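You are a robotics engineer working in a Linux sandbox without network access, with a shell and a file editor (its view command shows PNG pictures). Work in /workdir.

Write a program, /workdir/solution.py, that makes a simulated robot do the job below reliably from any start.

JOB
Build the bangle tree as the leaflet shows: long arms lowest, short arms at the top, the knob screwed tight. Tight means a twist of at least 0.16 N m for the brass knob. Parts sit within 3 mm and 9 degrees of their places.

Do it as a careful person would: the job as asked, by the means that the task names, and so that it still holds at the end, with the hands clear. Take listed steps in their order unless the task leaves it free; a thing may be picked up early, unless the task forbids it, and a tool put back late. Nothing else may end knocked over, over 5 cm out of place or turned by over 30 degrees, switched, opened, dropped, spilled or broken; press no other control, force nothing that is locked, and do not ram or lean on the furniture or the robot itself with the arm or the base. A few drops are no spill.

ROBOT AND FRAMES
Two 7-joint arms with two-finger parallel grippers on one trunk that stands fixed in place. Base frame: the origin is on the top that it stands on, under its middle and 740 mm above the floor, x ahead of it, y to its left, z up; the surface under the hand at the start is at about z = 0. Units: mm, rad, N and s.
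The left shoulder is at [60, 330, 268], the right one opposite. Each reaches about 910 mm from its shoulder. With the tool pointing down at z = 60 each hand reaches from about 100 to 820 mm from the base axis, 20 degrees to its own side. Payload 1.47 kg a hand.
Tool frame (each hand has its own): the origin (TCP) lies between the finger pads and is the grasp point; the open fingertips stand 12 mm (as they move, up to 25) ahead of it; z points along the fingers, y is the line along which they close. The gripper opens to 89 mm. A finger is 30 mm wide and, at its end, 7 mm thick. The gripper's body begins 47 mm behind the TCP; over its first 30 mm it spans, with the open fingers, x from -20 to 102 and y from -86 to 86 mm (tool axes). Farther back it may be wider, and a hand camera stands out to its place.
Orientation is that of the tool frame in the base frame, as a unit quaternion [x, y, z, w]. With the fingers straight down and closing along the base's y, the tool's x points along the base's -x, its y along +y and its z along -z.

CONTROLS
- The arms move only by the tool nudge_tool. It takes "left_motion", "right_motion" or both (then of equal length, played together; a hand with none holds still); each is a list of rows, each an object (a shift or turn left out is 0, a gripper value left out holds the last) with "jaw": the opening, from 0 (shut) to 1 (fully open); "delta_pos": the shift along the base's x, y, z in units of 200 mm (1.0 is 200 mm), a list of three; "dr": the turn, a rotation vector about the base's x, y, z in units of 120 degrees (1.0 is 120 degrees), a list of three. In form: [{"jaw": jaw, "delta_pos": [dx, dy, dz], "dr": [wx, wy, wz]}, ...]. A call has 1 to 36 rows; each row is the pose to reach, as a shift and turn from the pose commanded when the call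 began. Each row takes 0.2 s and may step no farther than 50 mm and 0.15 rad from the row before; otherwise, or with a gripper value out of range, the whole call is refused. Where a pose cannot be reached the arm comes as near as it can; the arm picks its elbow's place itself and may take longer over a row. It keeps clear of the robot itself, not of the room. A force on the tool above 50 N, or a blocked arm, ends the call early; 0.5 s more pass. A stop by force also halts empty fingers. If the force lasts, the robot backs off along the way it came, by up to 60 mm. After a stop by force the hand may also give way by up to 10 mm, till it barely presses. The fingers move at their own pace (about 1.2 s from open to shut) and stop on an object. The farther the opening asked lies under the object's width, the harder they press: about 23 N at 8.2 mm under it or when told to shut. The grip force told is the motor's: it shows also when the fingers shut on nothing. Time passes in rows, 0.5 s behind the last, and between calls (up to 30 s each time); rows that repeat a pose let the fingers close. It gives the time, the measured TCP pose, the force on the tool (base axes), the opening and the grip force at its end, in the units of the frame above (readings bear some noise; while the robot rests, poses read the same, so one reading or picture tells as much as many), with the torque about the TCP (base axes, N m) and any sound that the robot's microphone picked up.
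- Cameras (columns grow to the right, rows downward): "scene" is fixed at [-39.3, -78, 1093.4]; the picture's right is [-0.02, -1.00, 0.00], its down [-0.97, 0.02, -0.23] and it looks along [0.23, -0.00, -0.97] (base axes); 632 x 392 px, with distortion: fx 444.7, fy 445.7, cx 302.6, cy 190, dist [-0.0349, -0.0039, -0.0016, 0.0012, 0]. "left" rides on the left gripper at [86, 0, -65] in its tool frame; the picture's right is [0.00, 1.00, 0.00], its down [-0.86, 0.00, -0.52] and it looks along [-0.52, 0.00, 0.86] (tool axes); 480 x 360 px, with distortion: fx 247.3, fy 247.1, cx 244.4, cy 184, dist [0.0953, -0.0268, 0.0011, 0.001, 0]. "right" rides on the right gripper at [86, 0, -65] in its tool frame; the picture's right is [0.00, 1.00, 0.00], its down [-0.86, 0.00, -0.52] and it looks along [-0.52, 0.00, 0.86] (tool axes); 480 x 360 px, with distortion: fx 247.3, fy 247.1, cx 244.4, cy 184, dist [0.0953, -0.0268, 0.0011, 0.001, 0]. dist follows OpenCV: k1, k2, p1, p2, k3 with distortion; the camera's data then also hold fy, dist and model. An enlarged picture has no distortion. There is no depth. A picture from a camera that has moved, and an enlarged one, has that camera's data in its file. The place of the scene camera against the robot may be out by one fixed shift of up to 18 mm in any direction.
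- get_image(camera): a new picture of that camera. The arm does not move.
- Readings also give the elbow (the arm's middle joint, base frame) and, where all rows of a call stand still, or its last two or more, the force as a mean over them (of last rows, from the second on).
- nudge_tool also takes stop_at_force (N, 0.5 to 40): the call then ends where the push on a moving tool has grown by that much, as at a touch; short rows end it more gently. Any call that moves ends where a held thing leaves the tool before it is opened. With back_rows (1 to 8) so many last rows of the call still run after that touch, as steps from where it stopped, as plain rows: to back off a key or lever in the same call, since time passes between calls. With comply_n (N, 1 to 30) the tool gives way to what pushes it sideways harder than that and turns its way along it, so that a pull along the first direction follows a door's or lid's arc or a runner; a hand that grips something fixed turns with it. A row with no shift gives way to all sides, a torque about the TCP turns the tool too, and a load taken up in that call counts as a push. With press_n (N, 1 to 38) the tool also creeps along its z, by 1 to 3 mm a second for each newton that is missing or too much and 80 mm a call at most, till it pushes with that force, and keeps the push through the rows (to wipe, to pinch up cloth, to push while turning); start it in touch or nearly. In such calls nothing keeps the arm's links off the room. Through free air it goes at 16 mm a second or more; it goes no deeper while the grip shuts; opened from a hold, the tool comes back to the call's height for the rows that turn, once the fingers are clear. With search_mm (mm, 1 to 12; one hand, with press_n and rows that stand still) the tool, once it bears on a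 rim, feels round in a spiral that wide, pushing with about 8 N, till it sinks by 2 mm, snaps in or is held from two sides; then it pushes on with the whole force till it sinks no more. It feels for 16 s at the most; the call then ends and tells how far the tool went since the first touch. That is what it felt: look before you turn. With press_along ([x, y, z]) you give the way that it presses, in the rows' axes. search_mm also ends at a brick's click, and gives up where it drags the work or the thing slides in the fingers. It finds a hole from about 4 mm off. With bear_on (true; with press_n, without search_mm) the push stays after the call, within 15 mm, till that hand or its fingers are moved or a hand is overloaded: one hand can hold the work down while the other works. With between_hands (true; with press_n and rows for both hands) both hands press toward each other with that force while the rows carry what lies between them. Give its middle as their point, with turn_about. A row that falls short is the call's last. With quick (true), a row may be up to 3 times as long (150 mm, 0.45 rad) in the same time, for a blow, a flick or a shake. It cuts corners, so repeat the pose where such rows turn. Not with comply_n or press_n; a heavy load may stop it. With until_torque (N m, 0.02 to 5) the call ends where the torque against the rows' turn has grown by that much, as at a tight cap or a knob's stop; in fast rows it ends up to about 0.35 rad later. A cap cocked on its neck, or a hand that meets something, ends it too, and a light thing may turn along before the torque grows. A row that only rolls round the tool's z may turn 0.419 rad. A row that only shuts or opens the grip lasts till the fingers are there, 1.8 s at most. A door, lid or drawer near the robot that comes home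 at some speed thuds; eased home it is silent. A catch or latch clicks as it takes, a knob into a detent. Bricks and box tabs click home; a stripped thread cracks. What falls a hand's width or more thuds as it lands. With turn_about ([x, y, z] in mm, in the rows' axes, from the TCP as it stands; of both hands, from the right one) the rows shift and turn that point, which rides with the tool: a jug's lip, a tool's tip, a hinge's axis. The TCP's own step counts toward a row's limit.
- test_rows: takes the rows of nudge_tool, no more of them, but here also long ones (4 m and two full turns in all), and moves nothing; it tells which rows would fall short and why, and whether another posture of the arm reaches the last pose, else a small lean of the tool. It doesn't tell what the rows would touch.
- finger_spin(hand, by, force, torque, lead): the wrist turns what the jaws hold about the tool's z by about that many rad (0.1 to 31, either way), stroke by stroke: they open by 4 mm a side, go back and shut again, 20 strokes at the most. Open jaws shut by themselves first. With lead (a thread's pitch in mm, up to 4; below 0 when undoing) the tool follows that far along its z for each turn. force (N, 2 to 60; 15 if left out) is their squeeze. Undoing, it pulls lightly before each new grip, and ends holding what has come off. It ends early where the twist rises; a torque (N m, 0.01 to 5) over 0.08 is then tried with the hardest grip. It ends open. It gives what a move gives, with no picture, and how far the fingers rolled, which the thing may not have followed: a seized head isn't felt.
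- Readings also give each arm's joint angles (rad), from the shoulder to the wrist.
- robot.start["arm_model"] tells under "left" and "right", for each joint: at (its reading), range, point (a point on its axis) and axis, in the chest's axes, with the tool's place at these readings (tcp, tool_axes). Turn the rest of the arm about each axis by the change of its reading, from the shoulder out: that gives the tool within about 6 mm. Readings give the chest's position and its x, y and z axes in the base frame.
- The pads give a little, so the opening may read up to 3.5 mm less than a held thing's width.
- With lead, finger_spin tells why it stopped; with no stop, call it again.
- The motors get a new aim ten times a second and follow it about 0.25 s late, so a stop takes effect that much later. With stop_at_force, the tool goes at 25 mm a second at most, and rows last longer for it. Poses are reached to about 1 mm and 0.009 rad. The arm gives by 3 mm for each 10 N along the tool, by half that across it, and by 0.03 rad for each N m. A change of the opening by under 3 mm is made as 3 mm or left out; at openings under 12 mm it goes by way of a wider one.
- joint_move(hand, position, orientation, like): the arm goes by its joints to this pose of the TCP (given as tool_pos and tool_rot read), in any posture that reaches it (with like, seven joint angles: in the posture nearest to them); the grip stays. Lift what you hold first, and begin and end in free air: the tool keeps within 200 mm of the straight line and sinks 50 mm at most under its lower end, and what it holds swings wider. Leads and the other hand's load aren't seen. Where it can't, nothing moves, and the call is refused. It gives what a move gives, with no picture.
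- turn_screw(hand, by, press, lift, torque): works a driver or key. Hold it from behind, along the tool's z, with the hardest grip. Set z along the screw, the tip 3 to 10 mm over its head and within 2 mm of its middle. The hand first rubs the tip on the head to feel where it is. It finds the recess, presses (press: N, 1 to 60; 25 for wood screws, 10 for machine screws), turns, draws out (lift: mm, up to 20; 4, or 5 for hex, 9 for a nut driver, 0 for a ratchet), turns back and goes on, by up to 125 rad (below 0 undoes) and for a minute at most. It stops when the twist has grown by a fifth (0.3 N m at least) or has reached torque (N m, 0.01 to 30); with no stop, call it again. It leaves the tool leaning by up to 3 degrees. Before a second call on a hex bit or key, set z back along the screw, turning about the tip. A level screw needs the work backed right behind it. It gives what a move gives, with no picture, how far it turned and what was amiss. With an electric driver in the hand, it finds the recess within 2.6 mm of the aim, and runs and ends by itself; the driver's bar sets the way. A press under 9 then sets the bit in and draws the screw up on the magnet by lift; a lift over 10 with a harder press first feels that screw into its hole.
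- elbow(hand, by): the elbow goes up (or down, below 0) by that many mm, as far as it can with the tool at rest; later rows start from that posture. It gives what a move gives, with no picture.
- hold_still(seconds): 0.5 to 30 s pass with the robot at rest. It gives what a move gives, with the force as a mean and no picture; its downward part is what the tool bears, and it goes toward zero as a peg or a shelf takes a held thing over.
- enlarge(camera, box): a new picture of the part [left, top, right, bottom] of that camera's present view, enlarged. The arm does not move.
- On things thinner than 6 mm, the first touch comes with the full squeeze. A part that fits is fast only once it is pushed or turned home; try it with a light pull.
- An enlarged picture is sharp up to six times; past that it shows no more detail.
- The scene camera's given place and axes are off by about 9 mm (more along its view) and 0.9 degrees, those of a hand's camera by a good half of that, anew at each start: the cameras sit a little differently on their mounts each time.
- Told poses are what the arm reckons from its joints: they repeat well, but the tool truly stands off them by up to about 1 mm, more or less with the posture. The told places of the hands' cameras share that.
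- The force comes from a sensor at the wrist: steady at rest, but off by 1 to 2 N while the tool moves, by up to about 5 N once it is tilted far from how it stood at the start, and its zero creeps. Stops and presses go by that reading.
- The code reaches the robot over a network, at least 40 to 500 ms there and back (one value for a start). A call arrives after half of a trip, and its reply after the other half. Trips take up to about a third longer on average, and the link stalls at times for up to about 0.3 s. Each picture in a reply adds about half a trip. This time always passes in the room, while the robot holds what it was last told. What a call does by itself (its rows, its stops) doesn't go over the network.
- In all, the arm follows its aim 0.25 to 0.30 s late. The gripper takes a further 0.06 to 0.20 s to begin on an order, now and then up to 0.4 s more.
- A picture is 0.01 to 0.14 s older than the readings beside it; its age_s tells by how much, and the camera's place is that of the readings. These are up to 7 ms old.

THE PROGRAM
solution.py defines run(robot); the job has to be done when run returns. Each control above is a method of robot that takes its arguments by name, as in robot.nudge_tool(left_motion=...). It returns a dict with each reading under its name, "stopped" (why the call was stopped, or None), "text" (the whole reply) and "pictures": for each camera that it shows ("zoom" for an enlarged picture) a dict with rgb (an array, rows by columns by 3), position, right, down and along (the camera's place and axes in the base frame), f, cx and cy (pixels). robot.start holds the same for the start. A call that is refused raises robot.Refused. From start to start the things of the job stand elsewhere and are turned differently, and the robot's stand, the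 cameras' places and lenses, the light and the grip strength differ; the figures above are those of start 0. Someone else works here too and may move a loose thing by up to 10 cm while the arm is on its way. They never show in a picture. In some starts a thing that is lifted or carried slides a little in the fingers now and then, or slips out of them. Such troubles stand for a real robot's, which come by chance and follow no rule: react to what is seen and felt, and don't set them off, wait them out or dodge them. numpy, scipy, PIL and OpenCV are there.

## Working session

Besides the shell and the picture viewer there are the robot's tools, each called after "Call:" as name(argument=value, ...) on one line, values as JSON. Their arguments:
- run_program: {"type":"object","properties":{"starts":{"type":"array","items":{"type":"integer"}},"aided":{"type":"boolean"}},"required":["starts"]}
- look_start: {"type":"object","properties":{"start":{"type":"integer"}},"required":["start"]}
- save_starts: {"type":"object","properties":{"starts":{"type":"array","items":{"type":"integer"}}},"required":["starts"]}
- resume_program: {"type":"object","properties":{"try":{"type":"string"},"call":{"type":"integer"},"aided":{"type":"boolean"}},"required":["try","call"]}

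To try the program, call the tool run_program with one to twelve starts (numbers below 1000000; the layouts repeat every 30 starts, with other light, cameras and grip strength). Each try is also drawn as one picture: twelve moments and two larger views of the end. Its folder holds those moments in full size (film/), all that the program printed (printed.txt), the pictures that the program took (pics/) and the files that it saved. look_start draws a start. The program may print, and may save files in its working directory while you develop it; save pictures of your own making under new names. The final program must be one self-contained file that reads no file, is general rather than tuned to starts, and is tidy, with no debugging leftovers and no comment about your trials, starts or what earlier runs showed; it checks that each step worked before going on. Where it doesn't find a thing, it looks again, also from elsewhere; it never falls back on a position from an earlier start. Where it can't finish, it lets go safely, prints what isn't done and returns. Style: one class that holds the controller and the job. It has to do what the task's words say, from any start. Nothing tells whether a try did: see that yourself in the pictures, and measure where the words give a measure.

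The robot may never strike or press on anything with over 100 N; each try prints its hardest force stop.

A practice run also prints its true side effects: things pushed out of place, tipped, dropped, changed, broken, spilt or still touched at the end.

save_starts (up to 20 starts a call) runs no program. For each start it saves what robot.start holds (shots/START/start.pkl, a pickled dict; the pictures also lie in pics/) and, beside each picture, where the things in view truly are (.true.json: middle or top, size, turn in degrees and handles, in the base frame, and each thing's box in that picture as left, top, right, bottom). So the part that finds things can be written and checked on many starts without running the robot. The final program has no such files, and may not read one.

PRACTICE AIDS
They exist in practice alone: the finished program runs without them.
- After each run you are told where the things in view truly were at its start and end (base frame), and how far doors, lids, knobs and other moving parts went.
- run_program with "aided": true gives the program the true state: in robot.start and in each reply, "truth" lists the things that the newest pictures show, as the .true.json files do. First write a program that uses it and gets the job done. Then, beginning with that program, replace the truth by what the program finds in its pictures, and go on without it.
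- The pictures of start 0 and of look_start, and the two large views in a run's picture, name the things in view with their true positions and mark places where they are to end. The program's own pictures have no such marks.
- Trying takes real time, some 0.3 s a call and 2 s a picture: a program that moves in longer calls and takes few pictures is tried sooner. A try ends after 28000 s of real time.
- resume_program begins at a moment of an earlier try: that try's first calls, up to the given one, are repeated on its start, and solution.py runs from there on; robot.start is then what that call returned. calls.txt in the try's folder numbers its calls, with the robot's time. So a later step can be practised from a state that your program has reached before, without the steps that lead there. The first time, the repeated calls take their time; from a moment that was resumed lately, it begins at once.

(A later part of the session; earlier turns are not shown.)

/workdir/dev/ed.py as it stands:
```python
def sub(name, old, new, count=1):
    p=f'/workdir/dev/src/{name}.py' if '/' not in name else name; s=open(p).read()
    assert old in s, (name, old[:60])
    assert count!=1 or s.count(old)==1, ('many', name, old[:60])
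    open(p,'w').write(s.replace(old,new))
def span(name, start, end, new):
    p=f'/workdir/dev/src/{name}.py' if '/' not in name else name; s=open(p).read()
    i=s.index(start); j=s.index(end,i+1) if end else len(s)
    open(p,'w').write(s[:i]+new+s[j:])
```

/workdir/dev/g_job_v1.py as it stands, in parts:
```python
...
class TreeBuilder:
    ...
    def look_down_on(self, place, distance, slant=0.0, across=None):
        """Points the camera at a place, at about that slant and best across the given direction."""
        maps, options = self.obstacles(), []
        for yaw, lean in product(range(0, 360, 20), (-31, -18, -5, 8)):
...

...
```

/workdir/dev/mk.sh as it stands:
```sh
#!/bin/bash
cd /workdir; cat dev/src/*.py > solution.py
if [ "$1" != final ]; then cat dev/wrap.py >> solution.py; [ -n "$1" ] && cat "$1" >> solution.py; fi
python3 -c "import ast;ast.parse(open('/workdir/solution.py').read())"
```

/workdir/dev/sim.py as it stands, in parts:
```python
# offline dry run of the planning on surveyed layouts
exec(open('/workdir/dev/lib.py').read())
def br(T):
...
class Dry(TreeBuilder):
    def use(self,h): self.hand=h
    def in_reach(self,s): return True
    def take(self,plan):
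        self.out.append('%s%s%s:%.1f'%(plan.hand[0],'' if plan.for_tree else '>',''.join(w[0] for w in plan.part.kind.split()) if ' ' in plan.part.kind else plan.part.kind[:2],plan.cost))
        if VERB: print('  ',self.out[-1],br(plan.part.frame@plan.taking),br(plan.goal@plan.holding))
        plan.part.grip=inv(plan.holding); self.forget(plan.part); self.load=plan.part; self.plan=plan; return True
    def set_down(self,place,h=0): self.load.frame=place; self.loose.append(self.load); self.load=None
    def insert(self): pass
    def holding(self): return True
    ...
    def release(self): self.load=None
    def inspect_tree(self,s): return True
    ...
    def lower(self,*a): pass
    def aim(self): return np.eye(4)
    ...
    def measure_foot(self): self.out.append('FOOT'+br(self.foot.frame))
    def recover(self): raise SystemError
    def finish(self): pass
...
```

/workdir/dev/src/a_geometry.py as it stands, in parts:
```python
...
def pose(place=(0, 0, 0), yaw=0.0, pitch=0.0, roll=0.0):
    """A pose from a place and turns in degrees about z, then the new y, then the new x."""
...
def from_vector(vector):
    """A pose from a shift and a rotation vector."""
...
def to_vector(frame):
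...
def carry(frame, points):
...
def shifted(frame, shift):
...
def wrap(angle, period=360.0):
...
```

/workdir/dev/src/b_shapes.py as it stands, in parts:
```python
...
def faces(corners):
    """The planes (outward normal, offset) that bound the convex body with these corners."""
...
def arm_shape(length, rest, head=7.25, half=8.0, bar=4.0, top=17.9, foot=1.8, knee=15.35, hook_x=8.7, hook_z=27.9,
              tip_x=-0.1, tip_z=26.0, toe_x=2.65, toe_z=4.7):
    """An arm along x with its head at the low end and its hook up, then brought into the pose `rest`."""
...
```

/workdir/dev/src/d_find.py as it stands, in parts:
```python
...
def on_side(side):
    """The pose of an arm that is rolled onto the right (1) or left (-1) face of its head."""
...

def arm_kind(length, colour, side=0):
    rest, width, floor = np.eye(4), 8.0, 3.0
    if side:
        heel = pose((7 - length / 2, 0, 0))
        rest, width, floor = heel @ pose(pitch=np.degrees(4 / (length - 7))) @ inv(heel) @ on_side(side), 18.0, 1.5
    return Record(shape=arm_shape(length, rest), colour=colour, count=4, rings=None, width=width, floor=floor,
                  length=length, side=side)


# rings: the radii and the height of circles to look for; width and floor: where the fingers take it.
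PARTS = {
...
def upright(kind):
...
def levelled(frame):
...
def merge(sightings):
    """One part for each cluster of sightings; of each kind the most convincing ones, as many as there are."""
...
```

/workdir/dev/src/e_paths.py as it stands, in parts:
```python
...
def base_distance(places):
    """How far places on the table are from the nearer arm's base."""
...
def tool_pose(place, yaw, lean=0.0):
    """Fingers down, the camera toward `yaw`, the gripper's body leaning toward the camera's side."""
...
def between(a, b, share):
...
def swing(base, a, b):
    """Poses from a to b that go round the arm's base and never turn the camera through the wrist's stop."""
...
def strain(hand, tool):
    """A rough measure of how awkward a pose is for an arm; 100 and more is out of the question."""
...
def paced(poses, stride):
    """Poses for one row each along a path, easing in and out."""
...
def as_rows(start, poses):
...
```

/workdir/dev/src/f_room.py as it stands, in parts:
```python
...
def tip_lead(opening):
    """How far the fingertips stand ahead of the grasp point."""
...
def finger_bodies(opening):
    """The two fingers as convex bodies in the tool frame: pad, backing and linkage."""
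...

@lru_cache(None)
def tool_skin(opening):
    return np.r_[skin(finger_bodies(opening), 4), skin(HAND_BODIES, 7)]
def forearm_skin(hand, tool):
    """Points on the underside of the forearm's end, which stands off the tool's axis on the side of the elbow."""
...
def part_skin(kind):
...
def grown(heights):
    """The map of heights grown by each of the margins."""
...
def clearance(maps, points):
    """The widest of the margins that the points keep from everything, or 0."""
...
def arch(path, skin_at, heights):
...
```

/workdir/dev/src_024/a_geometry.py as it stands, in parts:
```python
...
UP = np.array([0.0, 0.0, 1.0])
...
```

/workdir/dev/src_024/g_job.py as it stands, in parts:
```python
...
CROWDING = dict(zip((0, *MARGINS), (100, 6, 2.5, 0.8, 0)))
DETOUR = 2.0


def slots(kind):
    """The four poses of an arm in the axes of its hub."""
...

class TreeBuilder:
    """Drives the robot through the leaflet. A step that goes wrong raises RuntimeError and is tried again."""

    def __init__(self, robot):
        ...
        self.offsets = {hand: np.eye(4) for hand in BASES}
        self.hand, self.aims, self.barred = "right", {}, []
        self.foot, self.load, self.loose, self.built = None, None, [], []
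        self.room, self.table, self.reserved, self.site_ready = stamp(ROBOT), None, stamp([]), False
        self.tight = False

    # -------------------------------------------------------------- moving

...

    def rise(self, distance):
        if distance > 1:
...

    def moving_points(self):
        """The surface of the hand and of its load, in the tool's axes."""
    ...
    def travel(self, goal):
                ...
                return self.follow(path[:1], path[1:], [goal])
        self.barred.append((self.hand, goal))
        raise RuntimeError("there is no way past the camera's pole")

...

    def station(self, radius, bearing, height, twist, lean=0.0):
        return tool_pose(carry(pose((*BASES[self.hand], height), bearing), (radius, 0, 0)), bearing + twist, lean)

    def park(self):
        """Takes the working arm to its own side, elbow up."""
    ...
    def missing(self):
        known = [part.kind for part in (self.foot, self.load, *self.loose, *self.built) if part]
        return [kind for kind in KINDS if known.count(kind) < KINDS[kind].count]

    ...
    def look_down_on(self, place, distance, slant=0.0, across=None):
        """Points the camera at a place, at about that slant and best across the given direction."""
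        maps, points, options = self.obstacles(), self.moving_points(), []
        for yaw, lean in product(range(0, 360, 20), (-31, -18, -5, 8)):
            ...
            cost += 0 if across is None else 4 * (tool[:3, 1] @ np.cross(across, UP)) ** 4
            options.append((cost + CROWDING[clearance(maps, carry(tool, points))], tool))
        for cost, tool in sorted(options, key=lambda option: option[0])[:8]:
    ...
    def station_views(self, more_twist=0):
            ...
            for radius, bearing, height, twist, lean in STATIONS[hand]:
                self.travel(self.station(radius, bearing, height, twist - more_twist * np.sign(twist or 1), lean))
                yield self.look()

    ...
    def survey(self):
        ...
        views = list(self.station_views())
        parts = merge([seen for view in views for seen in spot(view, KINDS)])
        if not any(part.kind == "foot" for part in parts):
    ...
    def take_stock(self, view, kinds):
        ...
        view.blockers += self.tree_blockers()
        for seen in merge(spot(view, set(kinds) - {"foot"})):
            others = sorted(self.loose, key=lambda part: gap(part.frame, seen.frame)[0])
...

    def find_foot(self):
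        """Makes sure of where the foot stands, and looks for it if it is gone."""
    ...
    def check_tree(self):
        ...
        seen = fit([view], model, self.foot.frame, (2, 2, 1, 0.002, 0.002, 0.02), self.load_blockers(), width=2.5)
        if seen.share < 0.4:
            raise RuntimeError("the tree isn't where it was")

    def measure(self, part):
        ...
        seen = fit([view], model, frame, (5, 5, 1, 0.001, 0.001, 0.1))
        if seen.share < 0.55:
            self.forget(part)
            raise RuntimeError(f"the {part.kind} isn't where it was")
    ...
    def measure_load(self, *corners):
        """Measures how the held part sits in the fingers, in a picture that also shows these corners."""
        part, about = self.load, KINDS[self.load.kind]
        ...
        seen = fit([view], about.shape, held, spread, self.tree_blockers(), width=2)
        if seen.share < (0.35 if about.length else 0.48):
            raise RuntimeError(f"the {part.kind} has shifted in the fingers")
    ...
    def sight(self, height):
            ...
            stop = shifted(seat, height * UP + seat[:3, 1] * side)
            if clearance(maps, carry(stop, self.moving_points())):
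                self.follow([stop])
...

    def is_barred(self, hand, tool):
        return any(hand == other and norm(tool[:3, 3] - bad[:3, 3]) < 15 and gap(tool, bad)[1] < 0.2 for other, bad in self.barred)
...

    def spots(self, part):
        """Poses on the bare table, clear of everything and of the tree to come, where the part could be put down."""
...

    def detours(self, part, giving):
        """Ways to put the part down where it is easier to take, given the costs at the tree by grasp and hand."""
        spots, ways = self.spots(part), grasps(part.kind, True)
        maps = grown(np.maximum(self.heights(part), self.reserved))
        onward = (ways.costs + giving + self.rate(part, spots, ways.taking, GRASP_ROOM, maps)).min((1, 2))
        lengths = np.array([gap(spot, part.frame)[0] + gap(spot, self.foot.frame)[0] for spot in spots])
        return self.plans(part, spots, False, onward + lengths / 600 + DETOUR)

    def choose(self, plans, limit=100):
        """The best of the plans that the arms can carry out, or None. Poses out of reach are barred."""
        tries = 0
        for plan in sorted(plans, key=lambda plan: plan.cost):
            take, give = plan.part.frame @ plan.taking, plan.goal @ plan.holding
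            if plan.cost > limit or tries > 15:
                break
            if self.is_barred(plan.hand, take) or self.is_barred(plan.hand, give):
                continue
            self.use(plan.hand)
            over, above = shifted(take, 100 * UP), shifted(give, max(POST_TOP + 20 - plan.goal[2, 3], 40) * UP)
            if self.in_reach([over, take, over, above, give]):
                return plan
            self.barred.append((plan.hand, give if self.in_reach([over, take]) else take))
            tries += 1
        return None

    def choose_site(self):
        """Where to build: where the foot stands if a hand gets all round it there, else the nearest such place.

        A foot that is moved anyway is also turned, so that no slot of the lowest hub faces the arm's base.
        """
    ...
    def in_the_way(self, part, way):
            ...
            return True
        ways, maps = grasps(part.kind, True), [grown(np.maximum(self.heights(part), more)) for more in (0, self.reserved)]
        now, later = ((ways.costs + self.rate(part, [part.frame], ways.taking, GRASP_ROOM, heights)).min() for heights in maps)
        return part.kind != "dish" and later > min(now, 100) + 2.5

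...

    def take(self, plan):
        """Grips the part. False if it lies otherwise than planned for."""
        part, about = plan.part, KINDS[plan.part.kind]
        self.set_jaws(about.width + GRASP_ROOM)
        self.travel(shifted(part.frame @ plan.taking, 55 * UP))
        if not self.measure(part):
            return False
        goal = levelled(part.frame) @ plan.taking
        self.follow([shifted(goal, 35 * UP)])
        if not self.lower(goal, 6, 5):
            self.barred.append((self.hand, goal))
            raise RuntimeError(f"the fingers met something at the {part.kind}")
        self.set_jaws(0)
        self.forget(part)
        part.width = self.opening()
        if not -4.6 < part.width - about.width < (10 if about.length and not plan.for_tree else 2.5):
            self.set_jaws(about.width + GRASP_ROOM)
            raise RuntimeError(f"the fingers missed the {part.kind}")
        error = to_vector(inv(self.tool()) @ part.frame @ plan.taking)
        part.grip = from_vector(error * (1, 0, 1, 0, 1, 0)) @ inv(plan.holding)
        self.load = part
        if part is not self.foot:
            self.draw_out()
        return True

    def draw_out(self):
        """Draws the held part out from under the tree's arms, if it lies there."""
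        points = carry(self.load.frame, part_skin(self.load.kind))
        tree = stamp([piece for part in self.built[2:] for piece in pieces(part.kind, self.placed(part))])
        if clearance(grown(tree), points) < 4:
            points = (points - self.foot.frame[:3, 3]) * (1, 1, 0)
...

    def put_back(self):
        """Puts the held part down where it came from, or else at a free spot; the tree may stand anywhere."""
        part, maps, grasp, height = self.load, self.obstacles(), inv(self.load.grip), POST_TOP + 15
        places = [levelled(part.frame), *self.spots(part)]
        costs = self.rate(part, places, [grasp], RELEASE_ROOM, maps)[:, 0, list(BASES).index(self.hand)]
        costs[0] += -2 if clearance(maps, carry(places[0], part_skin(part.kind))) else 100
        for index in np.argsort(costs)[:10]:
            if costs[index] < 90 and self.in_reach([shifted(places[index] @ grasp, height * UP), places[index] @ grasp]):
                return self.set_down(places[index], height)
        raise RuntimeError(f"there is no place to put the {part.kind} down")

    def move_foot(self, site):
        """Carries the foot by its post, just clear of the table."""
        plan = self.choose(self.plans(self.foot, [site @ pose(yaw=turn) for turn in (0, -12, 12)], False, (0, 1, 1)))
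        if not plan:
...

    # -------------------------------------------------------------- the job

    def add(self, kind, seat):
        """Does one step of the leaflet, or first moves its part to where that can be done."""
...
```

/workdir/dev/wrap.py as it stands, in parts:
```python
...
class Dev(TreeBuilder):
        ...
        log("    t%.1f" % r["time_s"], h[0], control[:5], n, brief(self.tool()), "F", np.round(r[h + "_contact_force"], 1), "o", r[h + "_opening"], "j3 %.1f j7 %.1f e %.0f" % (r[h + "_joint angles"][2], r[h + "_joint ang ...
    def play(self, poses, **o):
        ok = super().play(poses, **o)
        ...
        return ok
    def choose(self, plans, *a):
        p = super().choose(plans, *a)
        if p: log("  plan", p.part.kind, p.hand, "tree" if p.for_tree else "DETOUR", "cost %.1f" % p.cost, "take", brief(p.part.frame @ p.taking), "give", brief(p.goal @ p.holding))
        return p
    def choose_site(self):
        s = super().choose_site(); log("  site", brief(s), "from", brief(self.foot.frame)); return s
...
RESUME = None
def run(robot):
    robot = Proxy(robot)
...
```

View /workdir/pics/a.png

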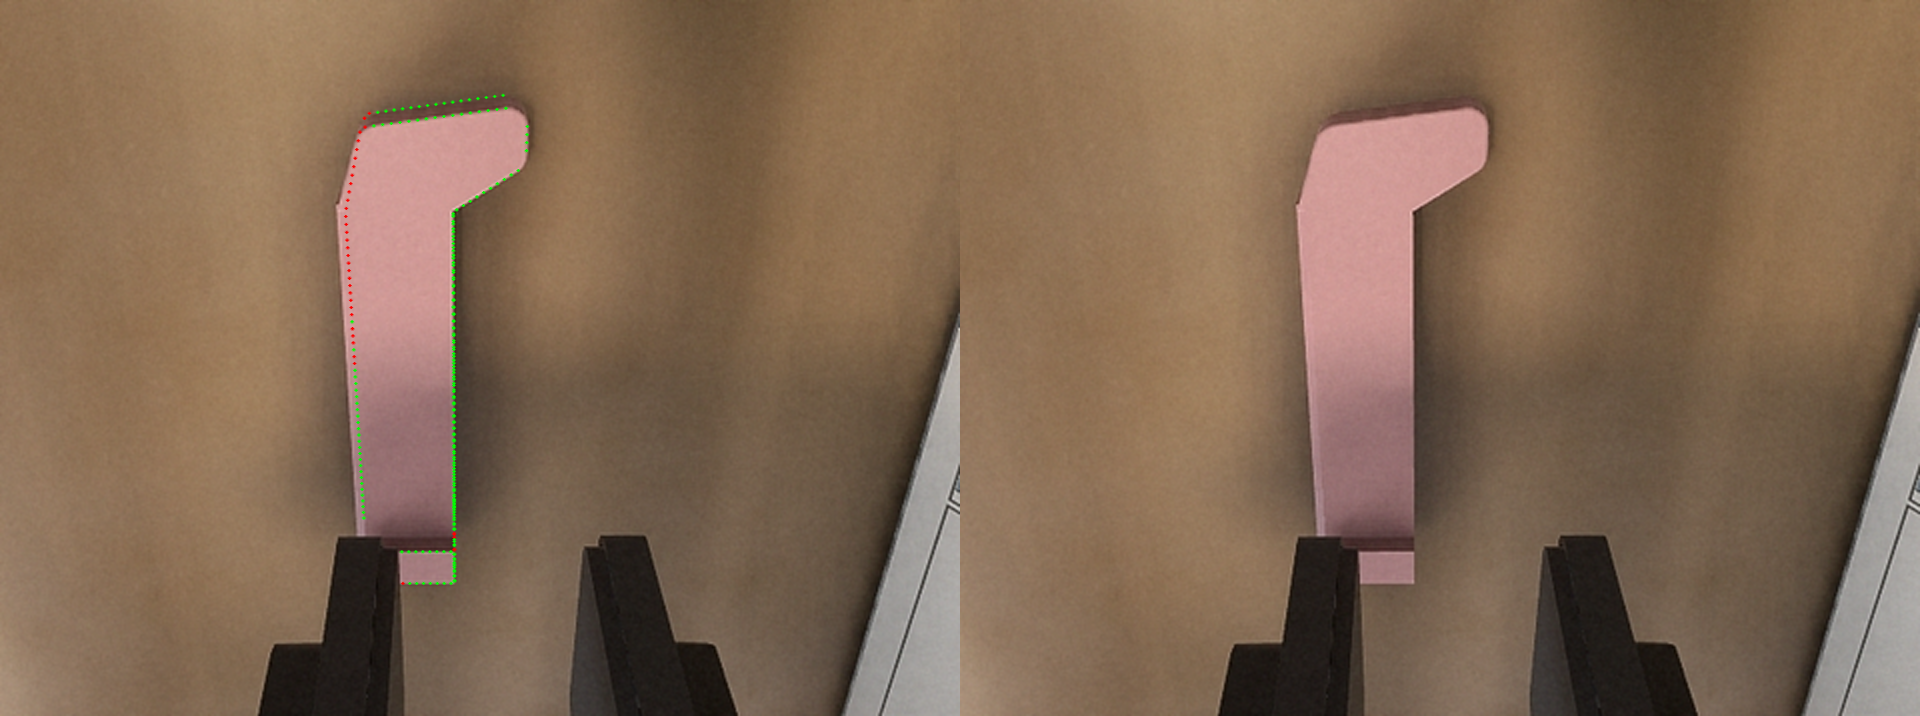

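```bash
cd /workdir; cat > /tmp/e2.py <<'EOF'
import sys; sys.path.insert(0,'/workdir/dev')
from ed import *
span('d_find','def arm_kind','# rings: the radii','''def arm_kind(length, colour, side=0):
    model, width, floor = arm_shape(length, np.eye(4)), 8.0, 3.0
    if side:
        heel = pose((7 - length / 2, 0, 0))
        rest = heel @ pose(pitch=np.degrees(4 / (length - 7))) @ inv(heel) @ on_side(side)
        model, width, floor = arm_shape(length, rest, foot=0.3), 18.0, 1.5
    return Record(shape=model, colour=colour, count=4, rings=None, width=width, floor=floor, length=length, side=side)


''')
J='g_job'
sub(J,'''DETOUR = 2.0
''','''DETOUR = 2.0
# Where a part that sticks on its way into its seat is tried next: shifts along and across the fingers' faces.
PROBES = (((0, 0), (0.9, 0), (-0.9, 0)), ((1.8, 0), (-1.8, 0), (0, 0)), ((0, 0.9), (0, -0.9)))
''')
span(J,'@lru_cache(None)\ndef grasps','class TreeBuilder','''def righting_grasp(about, lean=12, tilt=12):
    """A fallen arm is pinched by the upper wing of its head, and the hand leans back till the arm nearly stands."""
    tip = (3.6 - about.length / 2, -6.5 * about.side, 12.5)
    tool = tool_pose(tip, -90 * about.side, lean) @ pose(-tip_lead(7) * UP)
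    edge = pose((0, -8 * about.side, 0))
    holding = edge @ pose(roll=tilt * about.side) @ inv(edge) @ inv(on_side(about.side)) @ tool
    return Record(taking=tool[None], holding=holding[None], costs=np.zeros((1, 1)), width=7.2)


@lru_cache(None)
def grasps(kind, purpose):
    """Poses of the tool in the part's axes, as it takes the part and as it holds it, with costs for being less than ideal.

    The purpose is to "fit" the part to the tree, to "move" it on the table or to "right" it.
    An arm is taken close to its head for the slot, since a longer lever would turn it between the fingers.
    Just to move it, fingers rolled to one side will do: it rolls with them as they shut.
    """
    about = KINDS[kind]
    if purpose == "right":
        return righting_grasp(about)
    places, yaws, leans, rolls = {0: 0}, range(0, 360, 15), (0, 15, 24, 32, 40, -20), (0,)
    if about.length and purpose == "fit":
        places, yaws, leans = {36: 0, 42: 0.6, 48: 1.2}, (0, 180), (0, 12, 24, -15, -30)
    elif about.side:
        places, yaws, leans = {18: 1, 33: 0}, (0, 180), (0, 15, 30, -15, -30)
    elif about.length:
        places, yaws, leans = {18: 2, 36: 0.2, 48: 0, about.length - 12: 1}, (0, 180), (0, 15, 30, 42, -15, -30)
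        rolls = (0, -18, 18, -32, 32)
    elif kind == "foot":
        yaws = range(0, 360, 90)
    elif kind == "knob" and purpose == "fit":
        leans = (0,)
    fingers, taking, holding, costs = np.vstack(finger_bodies(about.width + GRASP_ROOM)), [], [], []
    for place, yaw, lean, roll in product(places, yaws, leans, rolls):
        tool = pose((place - about.length / 2, 0, 0), roll=roll) @ tool_pose((0, 0, 0), yaw, lean) @ pose(-tip_lead(about.width) * UP)
        tips = fingers + (tip_lead(about.width) - tip_lead(about.width + GRASP_ROOM)) * UP
        tool = shifted(tool, (about.floor - carry(tool, tips)[:, 2].min()) * UP)
        taking.append(tool)
        holding.append(pose(17 * UP, roll=-roll) @ shifted(tool, -17 * UP))
        costs.append([places[place] + abs(lean) / 30 + abs(roll) / 5])
    return Record(taking=np.array(taking), holding=np.array(holding), costs=np.array(costs), width=about.width)


''')
sub(J,'''self.hand, self.aims, self.barred = "right", {}, []''','''self.hand, self.aims, self.shunned, self.planned = "right", {}, [], []''')
sub(J,'''        self.tight = False

''','''        self.tight, self.tries = False, 0

''')
span(J,'    def play(','    def rise(','''    def reaches(self, poses):
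        """Whether the working arm can go through these poses."""
        return "fall short" not in self.robot.test_rows(**{self.hand + "_motion": as_rows(self.aim(), poses)})["text"]

    def shun(self, tool, cost=100):
        """Makes a pose of the working hand costly at any height, by default out of the question."""
        self.shunned.append((self.hand, tool, cost))

    def play(self, poses, **options):
        """Takes the tool through the poses, one a row. True if nothing stopped it.

        Rows count from the commanded pose, which the joints follow only roughly. So it is kept track of as
        a running mean of the poses reached.
        """
        for first in range(0, len(poses), 36):
            rows = poses[first:first + 36]
            if not self.reaches(rows):
                self.shun(poses[-1])
                raise RuntimeError(f"the {self.hand} hand would fall short")
            self.call("nudge_tool", **{self.hand + "_motion": as_rows(self.aim(), rows)}, **options)
            strayed = self.reply["stopped"] or gap(rows[-1], self.tool())[0] > 5
            self.aims[self.hand] = between(rows[-1], self.tool(), 1.0 if strayed else 0.5)
            if strayed:
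                return False
        return True

    def follow(self, *legs):
        """Takes the tool along paths through free air, slowing down between them."""
        poses = [self.aim()]
        for leg in legs:
            poses += paced([poses[-1], *leg], 40)
        if not self.play(poses[1:]):
            raise RuntimeError(f"the {self.hand} hand didn't get there: {self.reply['stopped'] or 'it fell short'}")

''')
span(J,'    def moving_points(','    def station(','''    def skin_at(self, tool):
        """The surface of the working hand, its load and its forearm, with the tool at that pose."""
        points = tool_skin(round(self.opening()))
        if self.load:
            points = np.r_[points, carry(self.load.grip, part_skin(self.load.kind))]
        return np.r_[carry(tool, points), forearm_skin(self.hand, tool)]

    def travel(self, goal):
        """Goes to the goal over everything; near the camera's pole the hand turns only ahead of it."""
        start = self.aim()
        for heights, *detours in product(self.obstacles()[::-1], (0, 130), (0, 130)):
            stops = [start, shifted(start, (detours[0], 0, 0)), shifted(goal, (detours[1], 0, 0)), goal]
            legs = [swing(BASES[self.hand], a, b) for a, b in zip(stops, stops[1:]) if a is stops[1] or gap(a, b)[0] > 1]
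            path = arch([start, *sum(legs, [])], self.skin_at, heights)
            if max(tool[2, 3] for tool in path) < 600:
                return self.follow(path[:1], path[1:], [goal])
        self.shun(goal)
        raise RuntimeError("there is no way past the camera's pole")

    def in_reach(self, stops):
        """Whether the working arm can swing through these poses."""
        path = [self.aim()]
        for stop in stops:
            path += swing(BASES[self.hand], path[-1], stop)[::-12][::-1]
        return self.reaches(path[1:37])

''')
span(J,'    def park(','    def use(','''    def climb(self, height):
        """Goes up to that height: straight if the arm can, else toward the middle of its reach."""
        for share in (0, 0.3, 0.7, 1):
            with suppress(RuntimeError):
                if self.aim()[2, 3] < height - 10:
                    raised = shifted(self.aim(), (height - self.aim()[2, 3]) * UP)
                    self.travel(between(raised, self.station(380, 0, height, 0), share))
                return
        raise RuntimeError(f"the {self.hand} hand can't rise")

    def park(self):
        """Takes the working arm to its own side, elbow up."""
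        goal = self.station(330, -95 if self.hand == "right" else 95, 400, 0)
        if gap(self.tool(), goal)[0] > 10:
            self.climb(400)
            self.call("joint_move", hand=self.hand, position=goal[:3, 3].tolist(),
                      orientation=Rotation.from_matrix(goal[:3, :3]).as_quat().tolist(), like=[-1.66, -0.05, 0, 1.8, 0, 1.4, 0])
            self.aims[self.hand] = goal @ self.offsets[self.hand]

''')
sub(J,'''        known = [part.kind for part in (self.foot, self.load, *self.loose, *self.built) if part]
        return [kind for kind in KINDS if known.count(kind) < KINDS[kind].count]''','''        known = [upright(part.kind) for part in (self.foot, self.load, *self.loose, *self.built) if part]
        return [kind for kind in PARTS if known.count(kind) < PARTS[kind].count]''')
sub(J,'maps, points, options = self.obstacles(), self.moving_points(), []','maps, options = self.obstacles(), []')
sub(J,'CROWDING[clearance(maps, carry(tool, points))], tool))','CROWDING[clearance(maps, self.skin_at(tool))], tool))')
sub(J,'''                self.travel(self.station(radius, bearing, height, twist - more_twist * np.sign(twist or 1), lean))
                yield self.look()''','''                with suppress(RuntimeError):
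                    self.travel(self.station(radius, bearing, height, twist - more_twist * np.sign(twist or 1), lean))
                    yield self.look()''')
sub(J,'spot(view, KINDS)','spot(view, PARTS)',2)
span(J,'        for seen in merge(spot(view, set(kinds)','    def find_foot','''        for seen in merge(spot(view, [kind for kind in KINDS if upright(kind) in kinds and kind != "foot"])):
            alike = [part for part in self.loose if upright(part.kind) == upright(seen.kind) and gap(part.frame, seen.frame)[0] < 120]
            alike.sort(key=lambda part: gap(part.frame, seen.frame)[0])
            if alike and gap(alike[0].frame, seen.frame)[0] < 16:
                self.forget(alike[0])
            elif any(gap(part.frame, seen.frame)[0] < 16 for part in self.loose):
                continue
            elif upright(seen.kind) not in self.missing():
                self.forget(next((part for part in alike if not recognise(view, part.kind, [part.frame], 6)), None))
            if upright(seen.kind) in self.missing():
                self.loose.append(seen)

    def find_parts(self, place):
        """Looks at what lies round a place, and farther off while a part is missing."""
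        for count, view in enumerate(self.views_around(place)):
            self.take_stock(view, self.missing() if count else PARTS)
            if not self.missing():
                return
        self.tries += 3

''')
sub(J,'''        if seen.share < 0.4:
            raise RuntimeError("the tree isn't where it was")''','''        if seen.share < 0.4 and seen.sighted > 100:
            raise RuntimeError("the tree isn't where it was")''')
sub(J,'''        if seen.share < 0.55:
            self.forget(part)''','''        if seen.share < 0.6:
            self.forget(part)''')
sub(J,'''        if seen.share < (0.35 if about.length else 0.48):''','''        if seen.share < (0.35 if about.length else 0.48) and seen.sighted > 25:''')
sub(J,'''"""Measures how the held part sits in the fingers, in a picture that also shows these corners."""''',
 '''"""Measures how the held part sits in the fingers, unless the post hides it, in a picture that also shows these corners."""''')
sub(J,'if clearance(maps, carry(stop, self.moving_points())):','if clearance(maps, self.skin_at(stop)):')
span(J,'    def is_barred(','    def spots(','''    def penalty(self, hand, tool):
        near = [(bad, cost) for other, bad, cost in self.shunned if other == hand and norm(tool[:2, 3] - bad[:2, 3]) < 15]
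        return sum(cost for bad, cost in near if gap(tool, bad)[1] < 0.2)

    def effort(self, hand, tool):
        return strain(hand, tool) + self.penalty(hand, tool)

    def rate(self, frames, choices, opening, maps):
        """The cost of the tool's pose with the fingers open that far, by the part's frame, the grasp and the hand."""
        points, known = tool_skin(round(opening)), {}

        def costs(tool):
            key = (tool.round(2) + 0.0).tobytes()
            if key not in known:
                efforts = [self.effort(hand, tool) for hand in BASES]
                margin = min(efforts) < 100 and clearance(maps, carry(tool, points))
                known[key] = [effort + CROWDING[effort < 100 and margin and min(margin, clearance(maps, forearm_skin(hand, tool)))]
                              for hand, effort in zip(BASES, efforts)]
            return known[key]

        return np.array([[costs(frame @ grasp) for grasp in choices] for frame in frames]).reshape(-1, len(choices), len(BASES))

    def taking_costs(self, frames, ways, maps):
        return ways.costs + self.rate(frames, ways.taking, ways.width + GRASP_ROOM, maps)

    def plans(self, part, goals, purpose, extra=0.0):
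        """Ways to bring the part to one of the goals, which may have extra costs."""
        ways, maps, hands = grasps(part.kind, purpose), self.obstacles(part), list(BASES)
        costs = self.taking_costs([part.frame], ways, maps)[0] + [1.5 * (hand != self.hand) for hand in hands]
        best = np.argsort(costs.min(1))[:None if purpose == "fit" else 30]
        costs = costs[best] + self.rate(goals, ways.holding[best], ways.width + RELEASE_ROOM, maps) + np.reshape(extra, (-1, 1, 1))
        return [Record(cost=costs[goal, way, hand], part=part, goal=goals[goal], taking=ways.taking[best[way]],
                       holding=ways.holding[best[way]], width=ways.width, hand=hands[hand], purpose=purpose)
                for goal, way, hand in np.argwhere(costs < 100)]

''')
span(J,'    def detours(','    def choose_site(','''    def detours(self, part, giving):
        """Ways to put the part down where it is easier to take, given the costs at the tree by grasp and hand."""
        spots, maps = self.spots(part), grown(np.maximum(self.heights(part), self.reserved))
        ways = DETOUR + np.array([gap(spot, part.frame)[0] + gap(spot, self.foot.frame)[0] for spot in spots]) / 600
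        fitting = ways + (self.taking_costs(spots, grasps(upright(part.kind), "fit"), maps) + giving).min((1, 2))
        if not KINDS[part.kind].side:
            return self.plans(part, spots, "move", fitting)
        righting = ways + self.taking_costs(spots, grasps(part.kind, "right"), maps).min((1, 2))
        return self.plans(part, spots, "right", fitting) + self.plans(part, spots, "move", righting + fitting.min(initial=100) + 6)

    def choose(self, plans, limit=100):
        """The best of the plans that the arms can carry out, or None. Poses out of reach are shunned."""
        tries = 0
        for plan in sorted(plans, key=lambda plan: plan.cost):
            take, give = plan.part.frame @ plan.taking, plan.goal @ plan.holding
            if plan.cost > limit or tries > 25:
                break
            if self.penalty(plan.hand, take) + self.penalty(plan.hand, give) >= 100:
                continue
            self.use(plan.hand)
            over, above = shifted(take, 100 * UP), shifted(give, max(POST_TOP + 20 - plan.goal[2, 3], 40) * UP)
            if self.in_reach([over, take, over, above, give]):
                self.planned = [(plan.hand, take), (plan.hand, give)]
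                return plan
            self.shun(give if self.in_reach([over, take]) else take)
            tries += 1
        return None

''')
sub(J,'''        ways, maps = grasps(part.kind, True), [grown(np.maximum(self.heights(part), more)) for more in (0, self.reserved)]
        now, later = ((ways.costs + self.rate(part, [part.frame], ways.taking, GRASP_ROOM, heights)).min() for heights in maps)
''','''        ways, maps = grasps(upright(part.kind), "fit"), [grown(np.maximum(self.heights(part), more)) for more in (0, self.reserved)]
        now, later = (self.taking_costs([part.frame], ways, heights).min() for heights in maps)
''')
span(J,'    def take(','    def draw_out(','''    def take(self, plan):
        """Grips the part. False if it lies otherwise than planned for."""
        part, righting = plan.part, plan.purpose == "right"
        self.set_jaws(plan.width + GRASP_ROOM)
        self.travel(shifted(part.frame @ plan.taking, 55 * UP))
        if not self.measure(part):
            return False
        goal = levelled(part.frame) @ plan.taking
        self.follow([shifted(goal, 35 * UP)])
        if not self.lower(shifted(goal, 3 * righting * UP), 6, 5):
            self.shun(goal)
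            raise RuntimeError(f"the fingers met something at the {part.kind}")
        if righting:
            self.lower(shifted(goal, -2 * UP), 3, 1)
        self.set_jaws(0)
        self.forget(part)
        part.width = self.opening()
        if not -4.6 < part.width - plan.width < (10 if KINDS[part.kind].length and plan.purpose == "move" else 2.5):
            self.set_jaws(max(part.width, plan.width) + RELEASE_ROOM)
            raise RuntimeError(f"the fingers missed the {part.kind}")
        error = to_vector(inv(self.tool()) @ part.frame @ plan.taking)
        part.grip = from_vector(error * (1, 0, 1, 0, 1, 0)) @ inv(plan.holding)
        self.load = part
        if part is not self.foot:
            self.draw_out()
        if righting:
            part.kind = upright(part.kind)
        return True

''')
sub(J,'''            self.barred.append((self.hand, goal))
            raise RuntimeError(f"the {part.kind} met something on the table")''','''            self.shun(goal)
            raise RuntimeError(f"the {part.kind} met something on the table")''')
span(J,'    def put_back(','    def move_foot(','''    def put_back(self):
        """Puts the held part down where it came from, or else at a free spot; the tree may stand anywhere."""
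        part, maps, height = self.load, self.obstacles(), POST_TOP + 15
        places, grasp = [levelled(part.frame), *self.spots(part)], shifted(inv(part.grip), 6 * UP)
        costs = self.rate(places, [grasp], part.width + RELEASE_ROOM, maps)[:, 0, list(BASES).index(self.hand)]
        costs[0] += -2 if clearance(maps, carry(places[0], part_skin(part.kind))) else 100
        for index in np.argsort(costs)[:15]:
            if costs[index] < 90 and self.in_reach([shifted(places[index] @ grasp, height * UP), places[index] @ grasp]):
                return self.set_down(places[index], height)
        self.shunned = []
        self.park()
        raise RuntimeError(f"there is no place to put the {part.kind} down")

''')
sub(J,'for turn in (0, -12, 12)], False, (0, 1, 1))','for turn in (0, -12, 12)], "move", (0, 1, 1))')
span(J,'    def insert(','    # -------------------------------------------------------------- the job','''    def sink(self, level, depth):
        """Lowers the held part by about that depth, to where the tool is at that level. True if it gets there."""
        part, length = self.load, KINDS[self.load.kind].length
        bottom = THREAD_DEPTH * (part.kind == "knob")
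        stages = [(depth - 20, 1.2), (4, 5)] if depth > 30 else [(bottom + 3, 1.2)]
        if all(self.press_down(level + height, stride) for height, stride in stages):
            if self.lower(shifted(self.aim(), (-4.5 if length else -8) * UP), 4, 1) and not length:
                raise RuntimeError(f"nothing bears the {part.kind}")
        if self.holding() and self.tool()[2, 3] > level + bottom + (3 if length or bottom else 5):
            return False
        if self.holding() and length:
            self.measure_load()
            if carry(self.tool() @ part.grip, (-length / 2, 0, 0))[2] > part.seat[2, 3] + 6:
                raise RuntimeError(f"the {part.kind} has turned in the fingers")
            self.check_tree()
        return True

    def insert(self):
        """Lowers the held part over the post or into its slot; where it sticks, tries again a little to the side."""
        part, length = self.load, KINDS[self.load.kind].length
        depth = SLOT_DEPTH if length else POST_TOP - part.seat[2, 3]
        hover = depth + (22 if length else 14)
        seat = self.placed(part) @ inv(part.grip)
        self.travel(shifted(seat, max(hover, POST_TOP + 14 - part.seat[2, 3]) * UP))
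        if length:
            self.check_tree()
            self.follow([shifted(seat, hover * UP)])
        for probes in PROBES:
            seat = self.sight(hover)
            self.follow([shifted(seat, (hover - 4) * UP)])
            for along, across in probes:
                start = shifted(seat, along * np.cross(seat[:3, 1], UP) + across * seat[:3, 1])
                self.follow([shifted(start, (depth + 5) * UP)])
                self.follow([shifted(start, (depth + 1.5) * UP)])
                if self.sink(seat[2, 3], depth):
                    return
                self.rise(seat[2, 3] + depth + 5 - self.aim()[2, 3])
            self.rise(hover - depth - 5)
        raise RuntimeError(f"the {part.kind} doesn't go into its place")

    def screw_down(self):
        """Spins the knob down its thread. True once it is tight."""
        for _ in range(7):
            self.call("finger_spin", hand=self.hand, by=31, force=20, torque=KNOB_TORQUE, lead=1.0)
            self.aims[self.hand] = self.tool()
            if "torque asked" in (self.reply["stopped"] or ""):
                return True
        return False

    def take_back(self, part):
        """Grips a part that was let go on the tree, if it is still there."""
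        goal = shifted(self.placed(part) @ inv(part.grip), UP)
        self.set_jaws(part.width + RELEASE_ROOM)
        self.travel(shifted(goal, 30 * UP))
        self.lower(goal, 4, 4)
        self.set_jaws(0)
        self.load = part

''')
span(J,'    def add(','def run(robot)','''    def is_seated(self):
        """Whether the newest part is seen in its place, from one of several sides."""
        for slant in (39, 15, 28):
            if self.inspect_tree(slant):
                return True
            if slant == 15:
                self.find_foot()
        return False

    def add(self, kind, seat):
        """Does one step of the leaflet, or first moves its part to where that can be done."""
        parts = [part for part in self.loose if upright(part.kind) == kind]
        if not parts:
            raise RuntimeError(f"no {kind} is to be seen")
        seats = [seat @ pose(yaw=yaw) for yaw in range(0, 360, 90 if "hub" in kind else 15)]
        if KINDS[kind].length:
            seats = [self.hub().seat @ slot for slot in slots(kind)]
            seats = [seat for seat in seats if all(gap(seat, part.seat)[0] > 20 for part in self.built)]
        goals = [self.foot.frame @ seat for seat in seats]
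        plans = [plan for part in parts if part.kind == kind for plan in self.plans(part, goals, "fit")]
        plan = self.choose(plans, 7)
        if not plan:
            giving = self.rate(goals, grasps(kind, "fit").holding, KINDS[kind].width + RELEASE_ROOM, self.obstacles()).min(0)
            if kind == "long arm" and giving.min() >= 100:
                return self.move_foot(self.foot.frame @ pose(yaw=45))
            plan = self.choose(plans + [plan for part in parts for plan in self.detours(part, giving)])
        if not plan:
            self.shunned = []
            self.park()
            raise RuntimeError(f"no way was found to bring a {kind} to its place")
        if self.take(plan):
            if plan.purpose == "fit":
                self.fit_part(plan.part, inv(self.foot.frame) @ plan.goal)
            else:
                self.set_down(plan.goal)

    def fit_part(self, part, seat):
        """Puts the held part into its seat, screws it down if it is the knob, and checks the result."""
        part.seat = seat
        self.insert()
        self.tight = part.kind == "knob" and self.holding() and self.screw_down()
        self.release()
        self.built.append(part)
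        if not self.is_seated():
            self.built.pop()
            if part.kind != "knob":
                self.take_back(part)
            raise RuntimeError(f"the {part.kind} isn't in its place")
        self.tries = 0

    def empty_hand(self):
        self.climb(270)
        if self.load and self.holding():
            self.put_back()
        self.load = None
        self.set_jaws(14)

    def recover(self):
        """After a setback gets the hand free and empty, and looks at what has changed."""
        place = self.tool()[:3, 3]
        self.shunned += [(hand, tool, 1.5) for hand, tool in self.planned]
        self.planned = []
        self.empty_hand()
        if self.foot:
            self.find_foot()
            self.find_parts(place)

    def advance(self):
        if not self.foot:
            self.survey()
            if self.missing():
                self.find_parts(self.foot.frame[:3, 3])
        elif not self.site_ready:
            self.prepare_site()
        else:
            self.add(*TREE[len(self.built)])

    def build(self):
        troubled = False
        while len(self.built) < len(TREE) and self.tries < 14:
            self.tries += 1
            try:
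                if troubled:
                    self.recover()
                troubled = False
                self.advance()
            except RuntimeError as setback:
                print("Setback:", setback)
                troubled = True
        self.finish()

    def finish(self):
        """Lets go of what is held, clears the hands and tells what isn't done."""
        for step in (self.empty_hand, self.empty_hand, self.park):
            with suppress(RuntimeError):
                step()
        if len(self.built) < len(TREE):
            print("Not done; not on the tree:", ", ".join(kind for kind, _ in TREE[len(self.built):]))
        else:
            print("The tree is built and its knob is tight." if self.tight else "Not done: the knob isn't tight.")


''')
# dev tools
W='/workdir/dev/wrap.py'
span(W,'    def in_reach(','    def choose(','''    def reaches(self, poses):
        ok = super().reaches(poses)
        if not ok: log("    not in reach", self.hand[0], len(poses), brief(poses[-1]), " ".join(self.robot.last["text"].split())[:330])
        return ok
''')
sub(W,'''"tree" if p.for_tree else "DETOUR"''','''p.purpose''')
S='/workdir/dev/sim.py'
sub(S,"'' if plan.for_tree else '>'","{'fit':'','move':'>','right':'^'}[plan.purpose]")
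sub(S,"self.load=plan.part; self.plan=plan; return True","self.load=plan.part; self.plan=plan; plan.part.kind=upright(plan.part.kind) if plan.purpose=='right' else plan.part.kind; return True")
sub(S,"    def recover(self)","    def park(self): pass\n    def recover(self)")
EOF
python3 /tmp/e2.py && grep -n "for_tree\|barred\|moving_points" dev/src/*.py; (python3 dev/sim.py 24:2 24:3 24:4 24:8 & python3 dev/sim.py 24:9 24:13 24:16 24:29; wait) 2>&1 | cut -c1-330
```

```text
9 19 cpu 71 r>di:3.1 r>sp:3.3 r>ma:15.8 r>fo:1.6 FOOT[347 -494 0|105 0 0] rdi:2.1 rph:1.3 rla:1.6 rla:1.6 rla:3.2 rla:6.4 rsp:7.1 rdh:2.2 rma:1.2 rma:1.7 rma:3.8 r>ma:7.4 rma:1.4 rsp:6.0 rph:1.0 rsa:1.4 rsa:1.9 rsa:2.0 rsa:7.3 rkn:2.5
13 19 cpu 56 r>sp:2.8 r>sp:4.8 r>kn:2.6 r>fo:0.9 FOOT[342 -511 0|102 0 0] rdi:1.3 rph:1.5 rla:1.6 rla:1.6 rla:3.9 rla:5.1 rsp:7.5 r>dh:7.0 rdh:1.9 rma:1.2 rma:1.9 rma:2.1 rma:6.8 rsp:6.1 rph:2.7 rsa:1.4 rsa:2.0 rsa:2.9 rsa:3.4 rkn:2.5
16 19 cpu 25 rdi:2.1 rph:1.3 rla:2.6 rla:2.9 rla:4.2 lla:4.9 rsp:8.6 rdh:2.8 rma:1.5 rma:1.7 lma:3.0 lma:1.9 rsp:11.0 rph:1.6 rsa:1.4 lsa:6.7 lsa:6.0 lsa:6.6 rkn:4.0
29 19 cpu 112 r>sp:3.7 r>ph:3.4 r>la:4.3 r>fo:0.0 FOOT[347 -19 0|2 0 0] rdi:2.1 rph:1.4 rla:1.7 lla:3.1 l>la:5.8 lla:2.6 l>la:5.9 lla:2.6 rsp:8.6 rdh:2.1 rma:1.5 lma:2.7 lma:1.4 l>ma:7.7 lma:1.6 lsp:6.3 rph:2.3 lsa:3.2 lsa:4.0 l>sa:6.9 lsa:1.2 l>sa:11.7 rsa:2.9 rkn:2.5
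2 19 cpu 102 r>sp:4.6 r>sp:4.4 r>ph:4.4 r>kn:4.7 r>ma:4.5 l>sa:12.7 rdi:3.7 rph:1.3 rla:1.9 rla:3.2 rla:5.5 r>la:5.8 rla:3.5 rsp:7.1 rdh:3.2 rma:2.0 rma:2.8 rma:4.6 rma:7.0 rsp:6.0 rph:0.8 lsa:2.7 lsa:1.7 lsa:4.9 l>sa:6.3 lsa:2.1 rkn:4.0
3 19 cpu 65 r>sp:2.9 r>dh:3.9 r>fo:1.5 FOOT[220 -625 0|-17 0 0] rdi:2.3 rph:1.5 rla:2.0 rla:4.1 r>la:6.4 rla:3.2 r>la:7.0 rla:3.3 rsp:7.1 rdh:2.2 rma:2.0 rma:2.8 rma:4.0 rma:4.8 rsp:6.9 rph:1.8 rsa:1.2 rsa:1.5 rsa:2.8 rsa:6.9 rkn:2.5
4 19 cpu 84 rdi:2.2 rph:1.6 rla:2.7 lla:3.1 lla:2.8 l>la:5.2 lla:3.4 lsp:7.2 rdh:3.4 lma:2.7 lma:1.5 lma:5.6 l>ma:6.5 lma:1.2 rsp:8.3 lph:3.6 lsa:1.6 lsa:2.5 l>sa:6.7 lsa:1.3 lsa:9.6 rkn:4.0
8 19 cpu 44 r>sp:2.5 r>fo:0.9 FOOT[311 -551 0|4 0 0] rdi:2.7 rph:1.6 rla:1.8 rla:1.8 rla:3.9 rla:4.1 rsp:7.1 rdh:2.1 rma:1.2 rma:1.4 rma:3.7 r>ma:6.1 rma:1.8 rsp:6.9 rph:1.7 rsa:2.5 rsa:3.5 rsa:4.3 rsa:6.6 rkn:2.8
```

```bash
cd /workdir; cat > dev/job_right.py <<'EOF'
def JOB(d):
    d.advance()
    def fallen(): return [p for p in d.loose if KINDS[p.kind].side]
    def attempt(f):
        try: f()
        except RuntimeError as e: print("Setback:", e); d.recover()
    def rolled():
        near = min([p for p in d.loose if KINDS[p.kind].length], key=lambda p: base_distance(p.frame[:2, 3]))
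        if base_distance(near.frame[:2, 3]) < 130:
            log("STEP rolled", near.kind, brief(near.frame))
            plan = d.choose(d.detours(near, 0))
            if d.take(plan) or d.take(d.choose(d.detours(near, 0))):
                d.look(); d.set_down(plan.goal); d.recover()
                print("rolled:", [(p.kind, int(gap(p.frame, plan.goal)[0])) for p in d.loose if gap(p.frame, plan.goal)[0] < 40])
    attempt(rolled)
    def topple(name, side):
        log("STEP topple", name)
        part = min([p for p in d.loose if p.kind == name], key=lambda p: abs(base_distance(p.frame[:2, 3]) - 400))
        plan = d.choose([p for p in d.plans(part, d.spots(part), "move") if p.taking[2, 2] < -0.99])
        if not d.take(plan): return
        goal = plan.goal @ pose((0, 0, 12)) @ pose(roll=48 * side) @ inv(part.grip)
        d.travel(shifted(goal, 20 * UP)); d.follow([goal]); d.set_jaws(24); d.load = None; d.rise(40)
        d.recover(); print("toppled:", [(p.kind, brief(p.frame)) for p in fallen()])
    def right():
        part = fallen()[0]; log("STEP right", part.kind)
        plan = d.choose(d.detours(part, 0))
        if not plan: raise RuntimeError("no plan")
        if d.take(plan):
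            d.rise(30); d.look(); d.set_down(plan.goal); d.recover()
            print(plan.purpose, "->", [(p.kind, int(gap(p.frame, plan.goal)[0])) for p in d.loose if gap(p.frame, plan.goal)[0] < 40])
    for name, side in (("long arm", 1), ("short arm", -1), ("medium arm", -1)):
        attempt(lambda: topple(name, side))
        for _ in range(3):
            if fallen(): attempt(right)
EOF
dev/mk.sh dev/job_right.py
```

```text
(no output)
```

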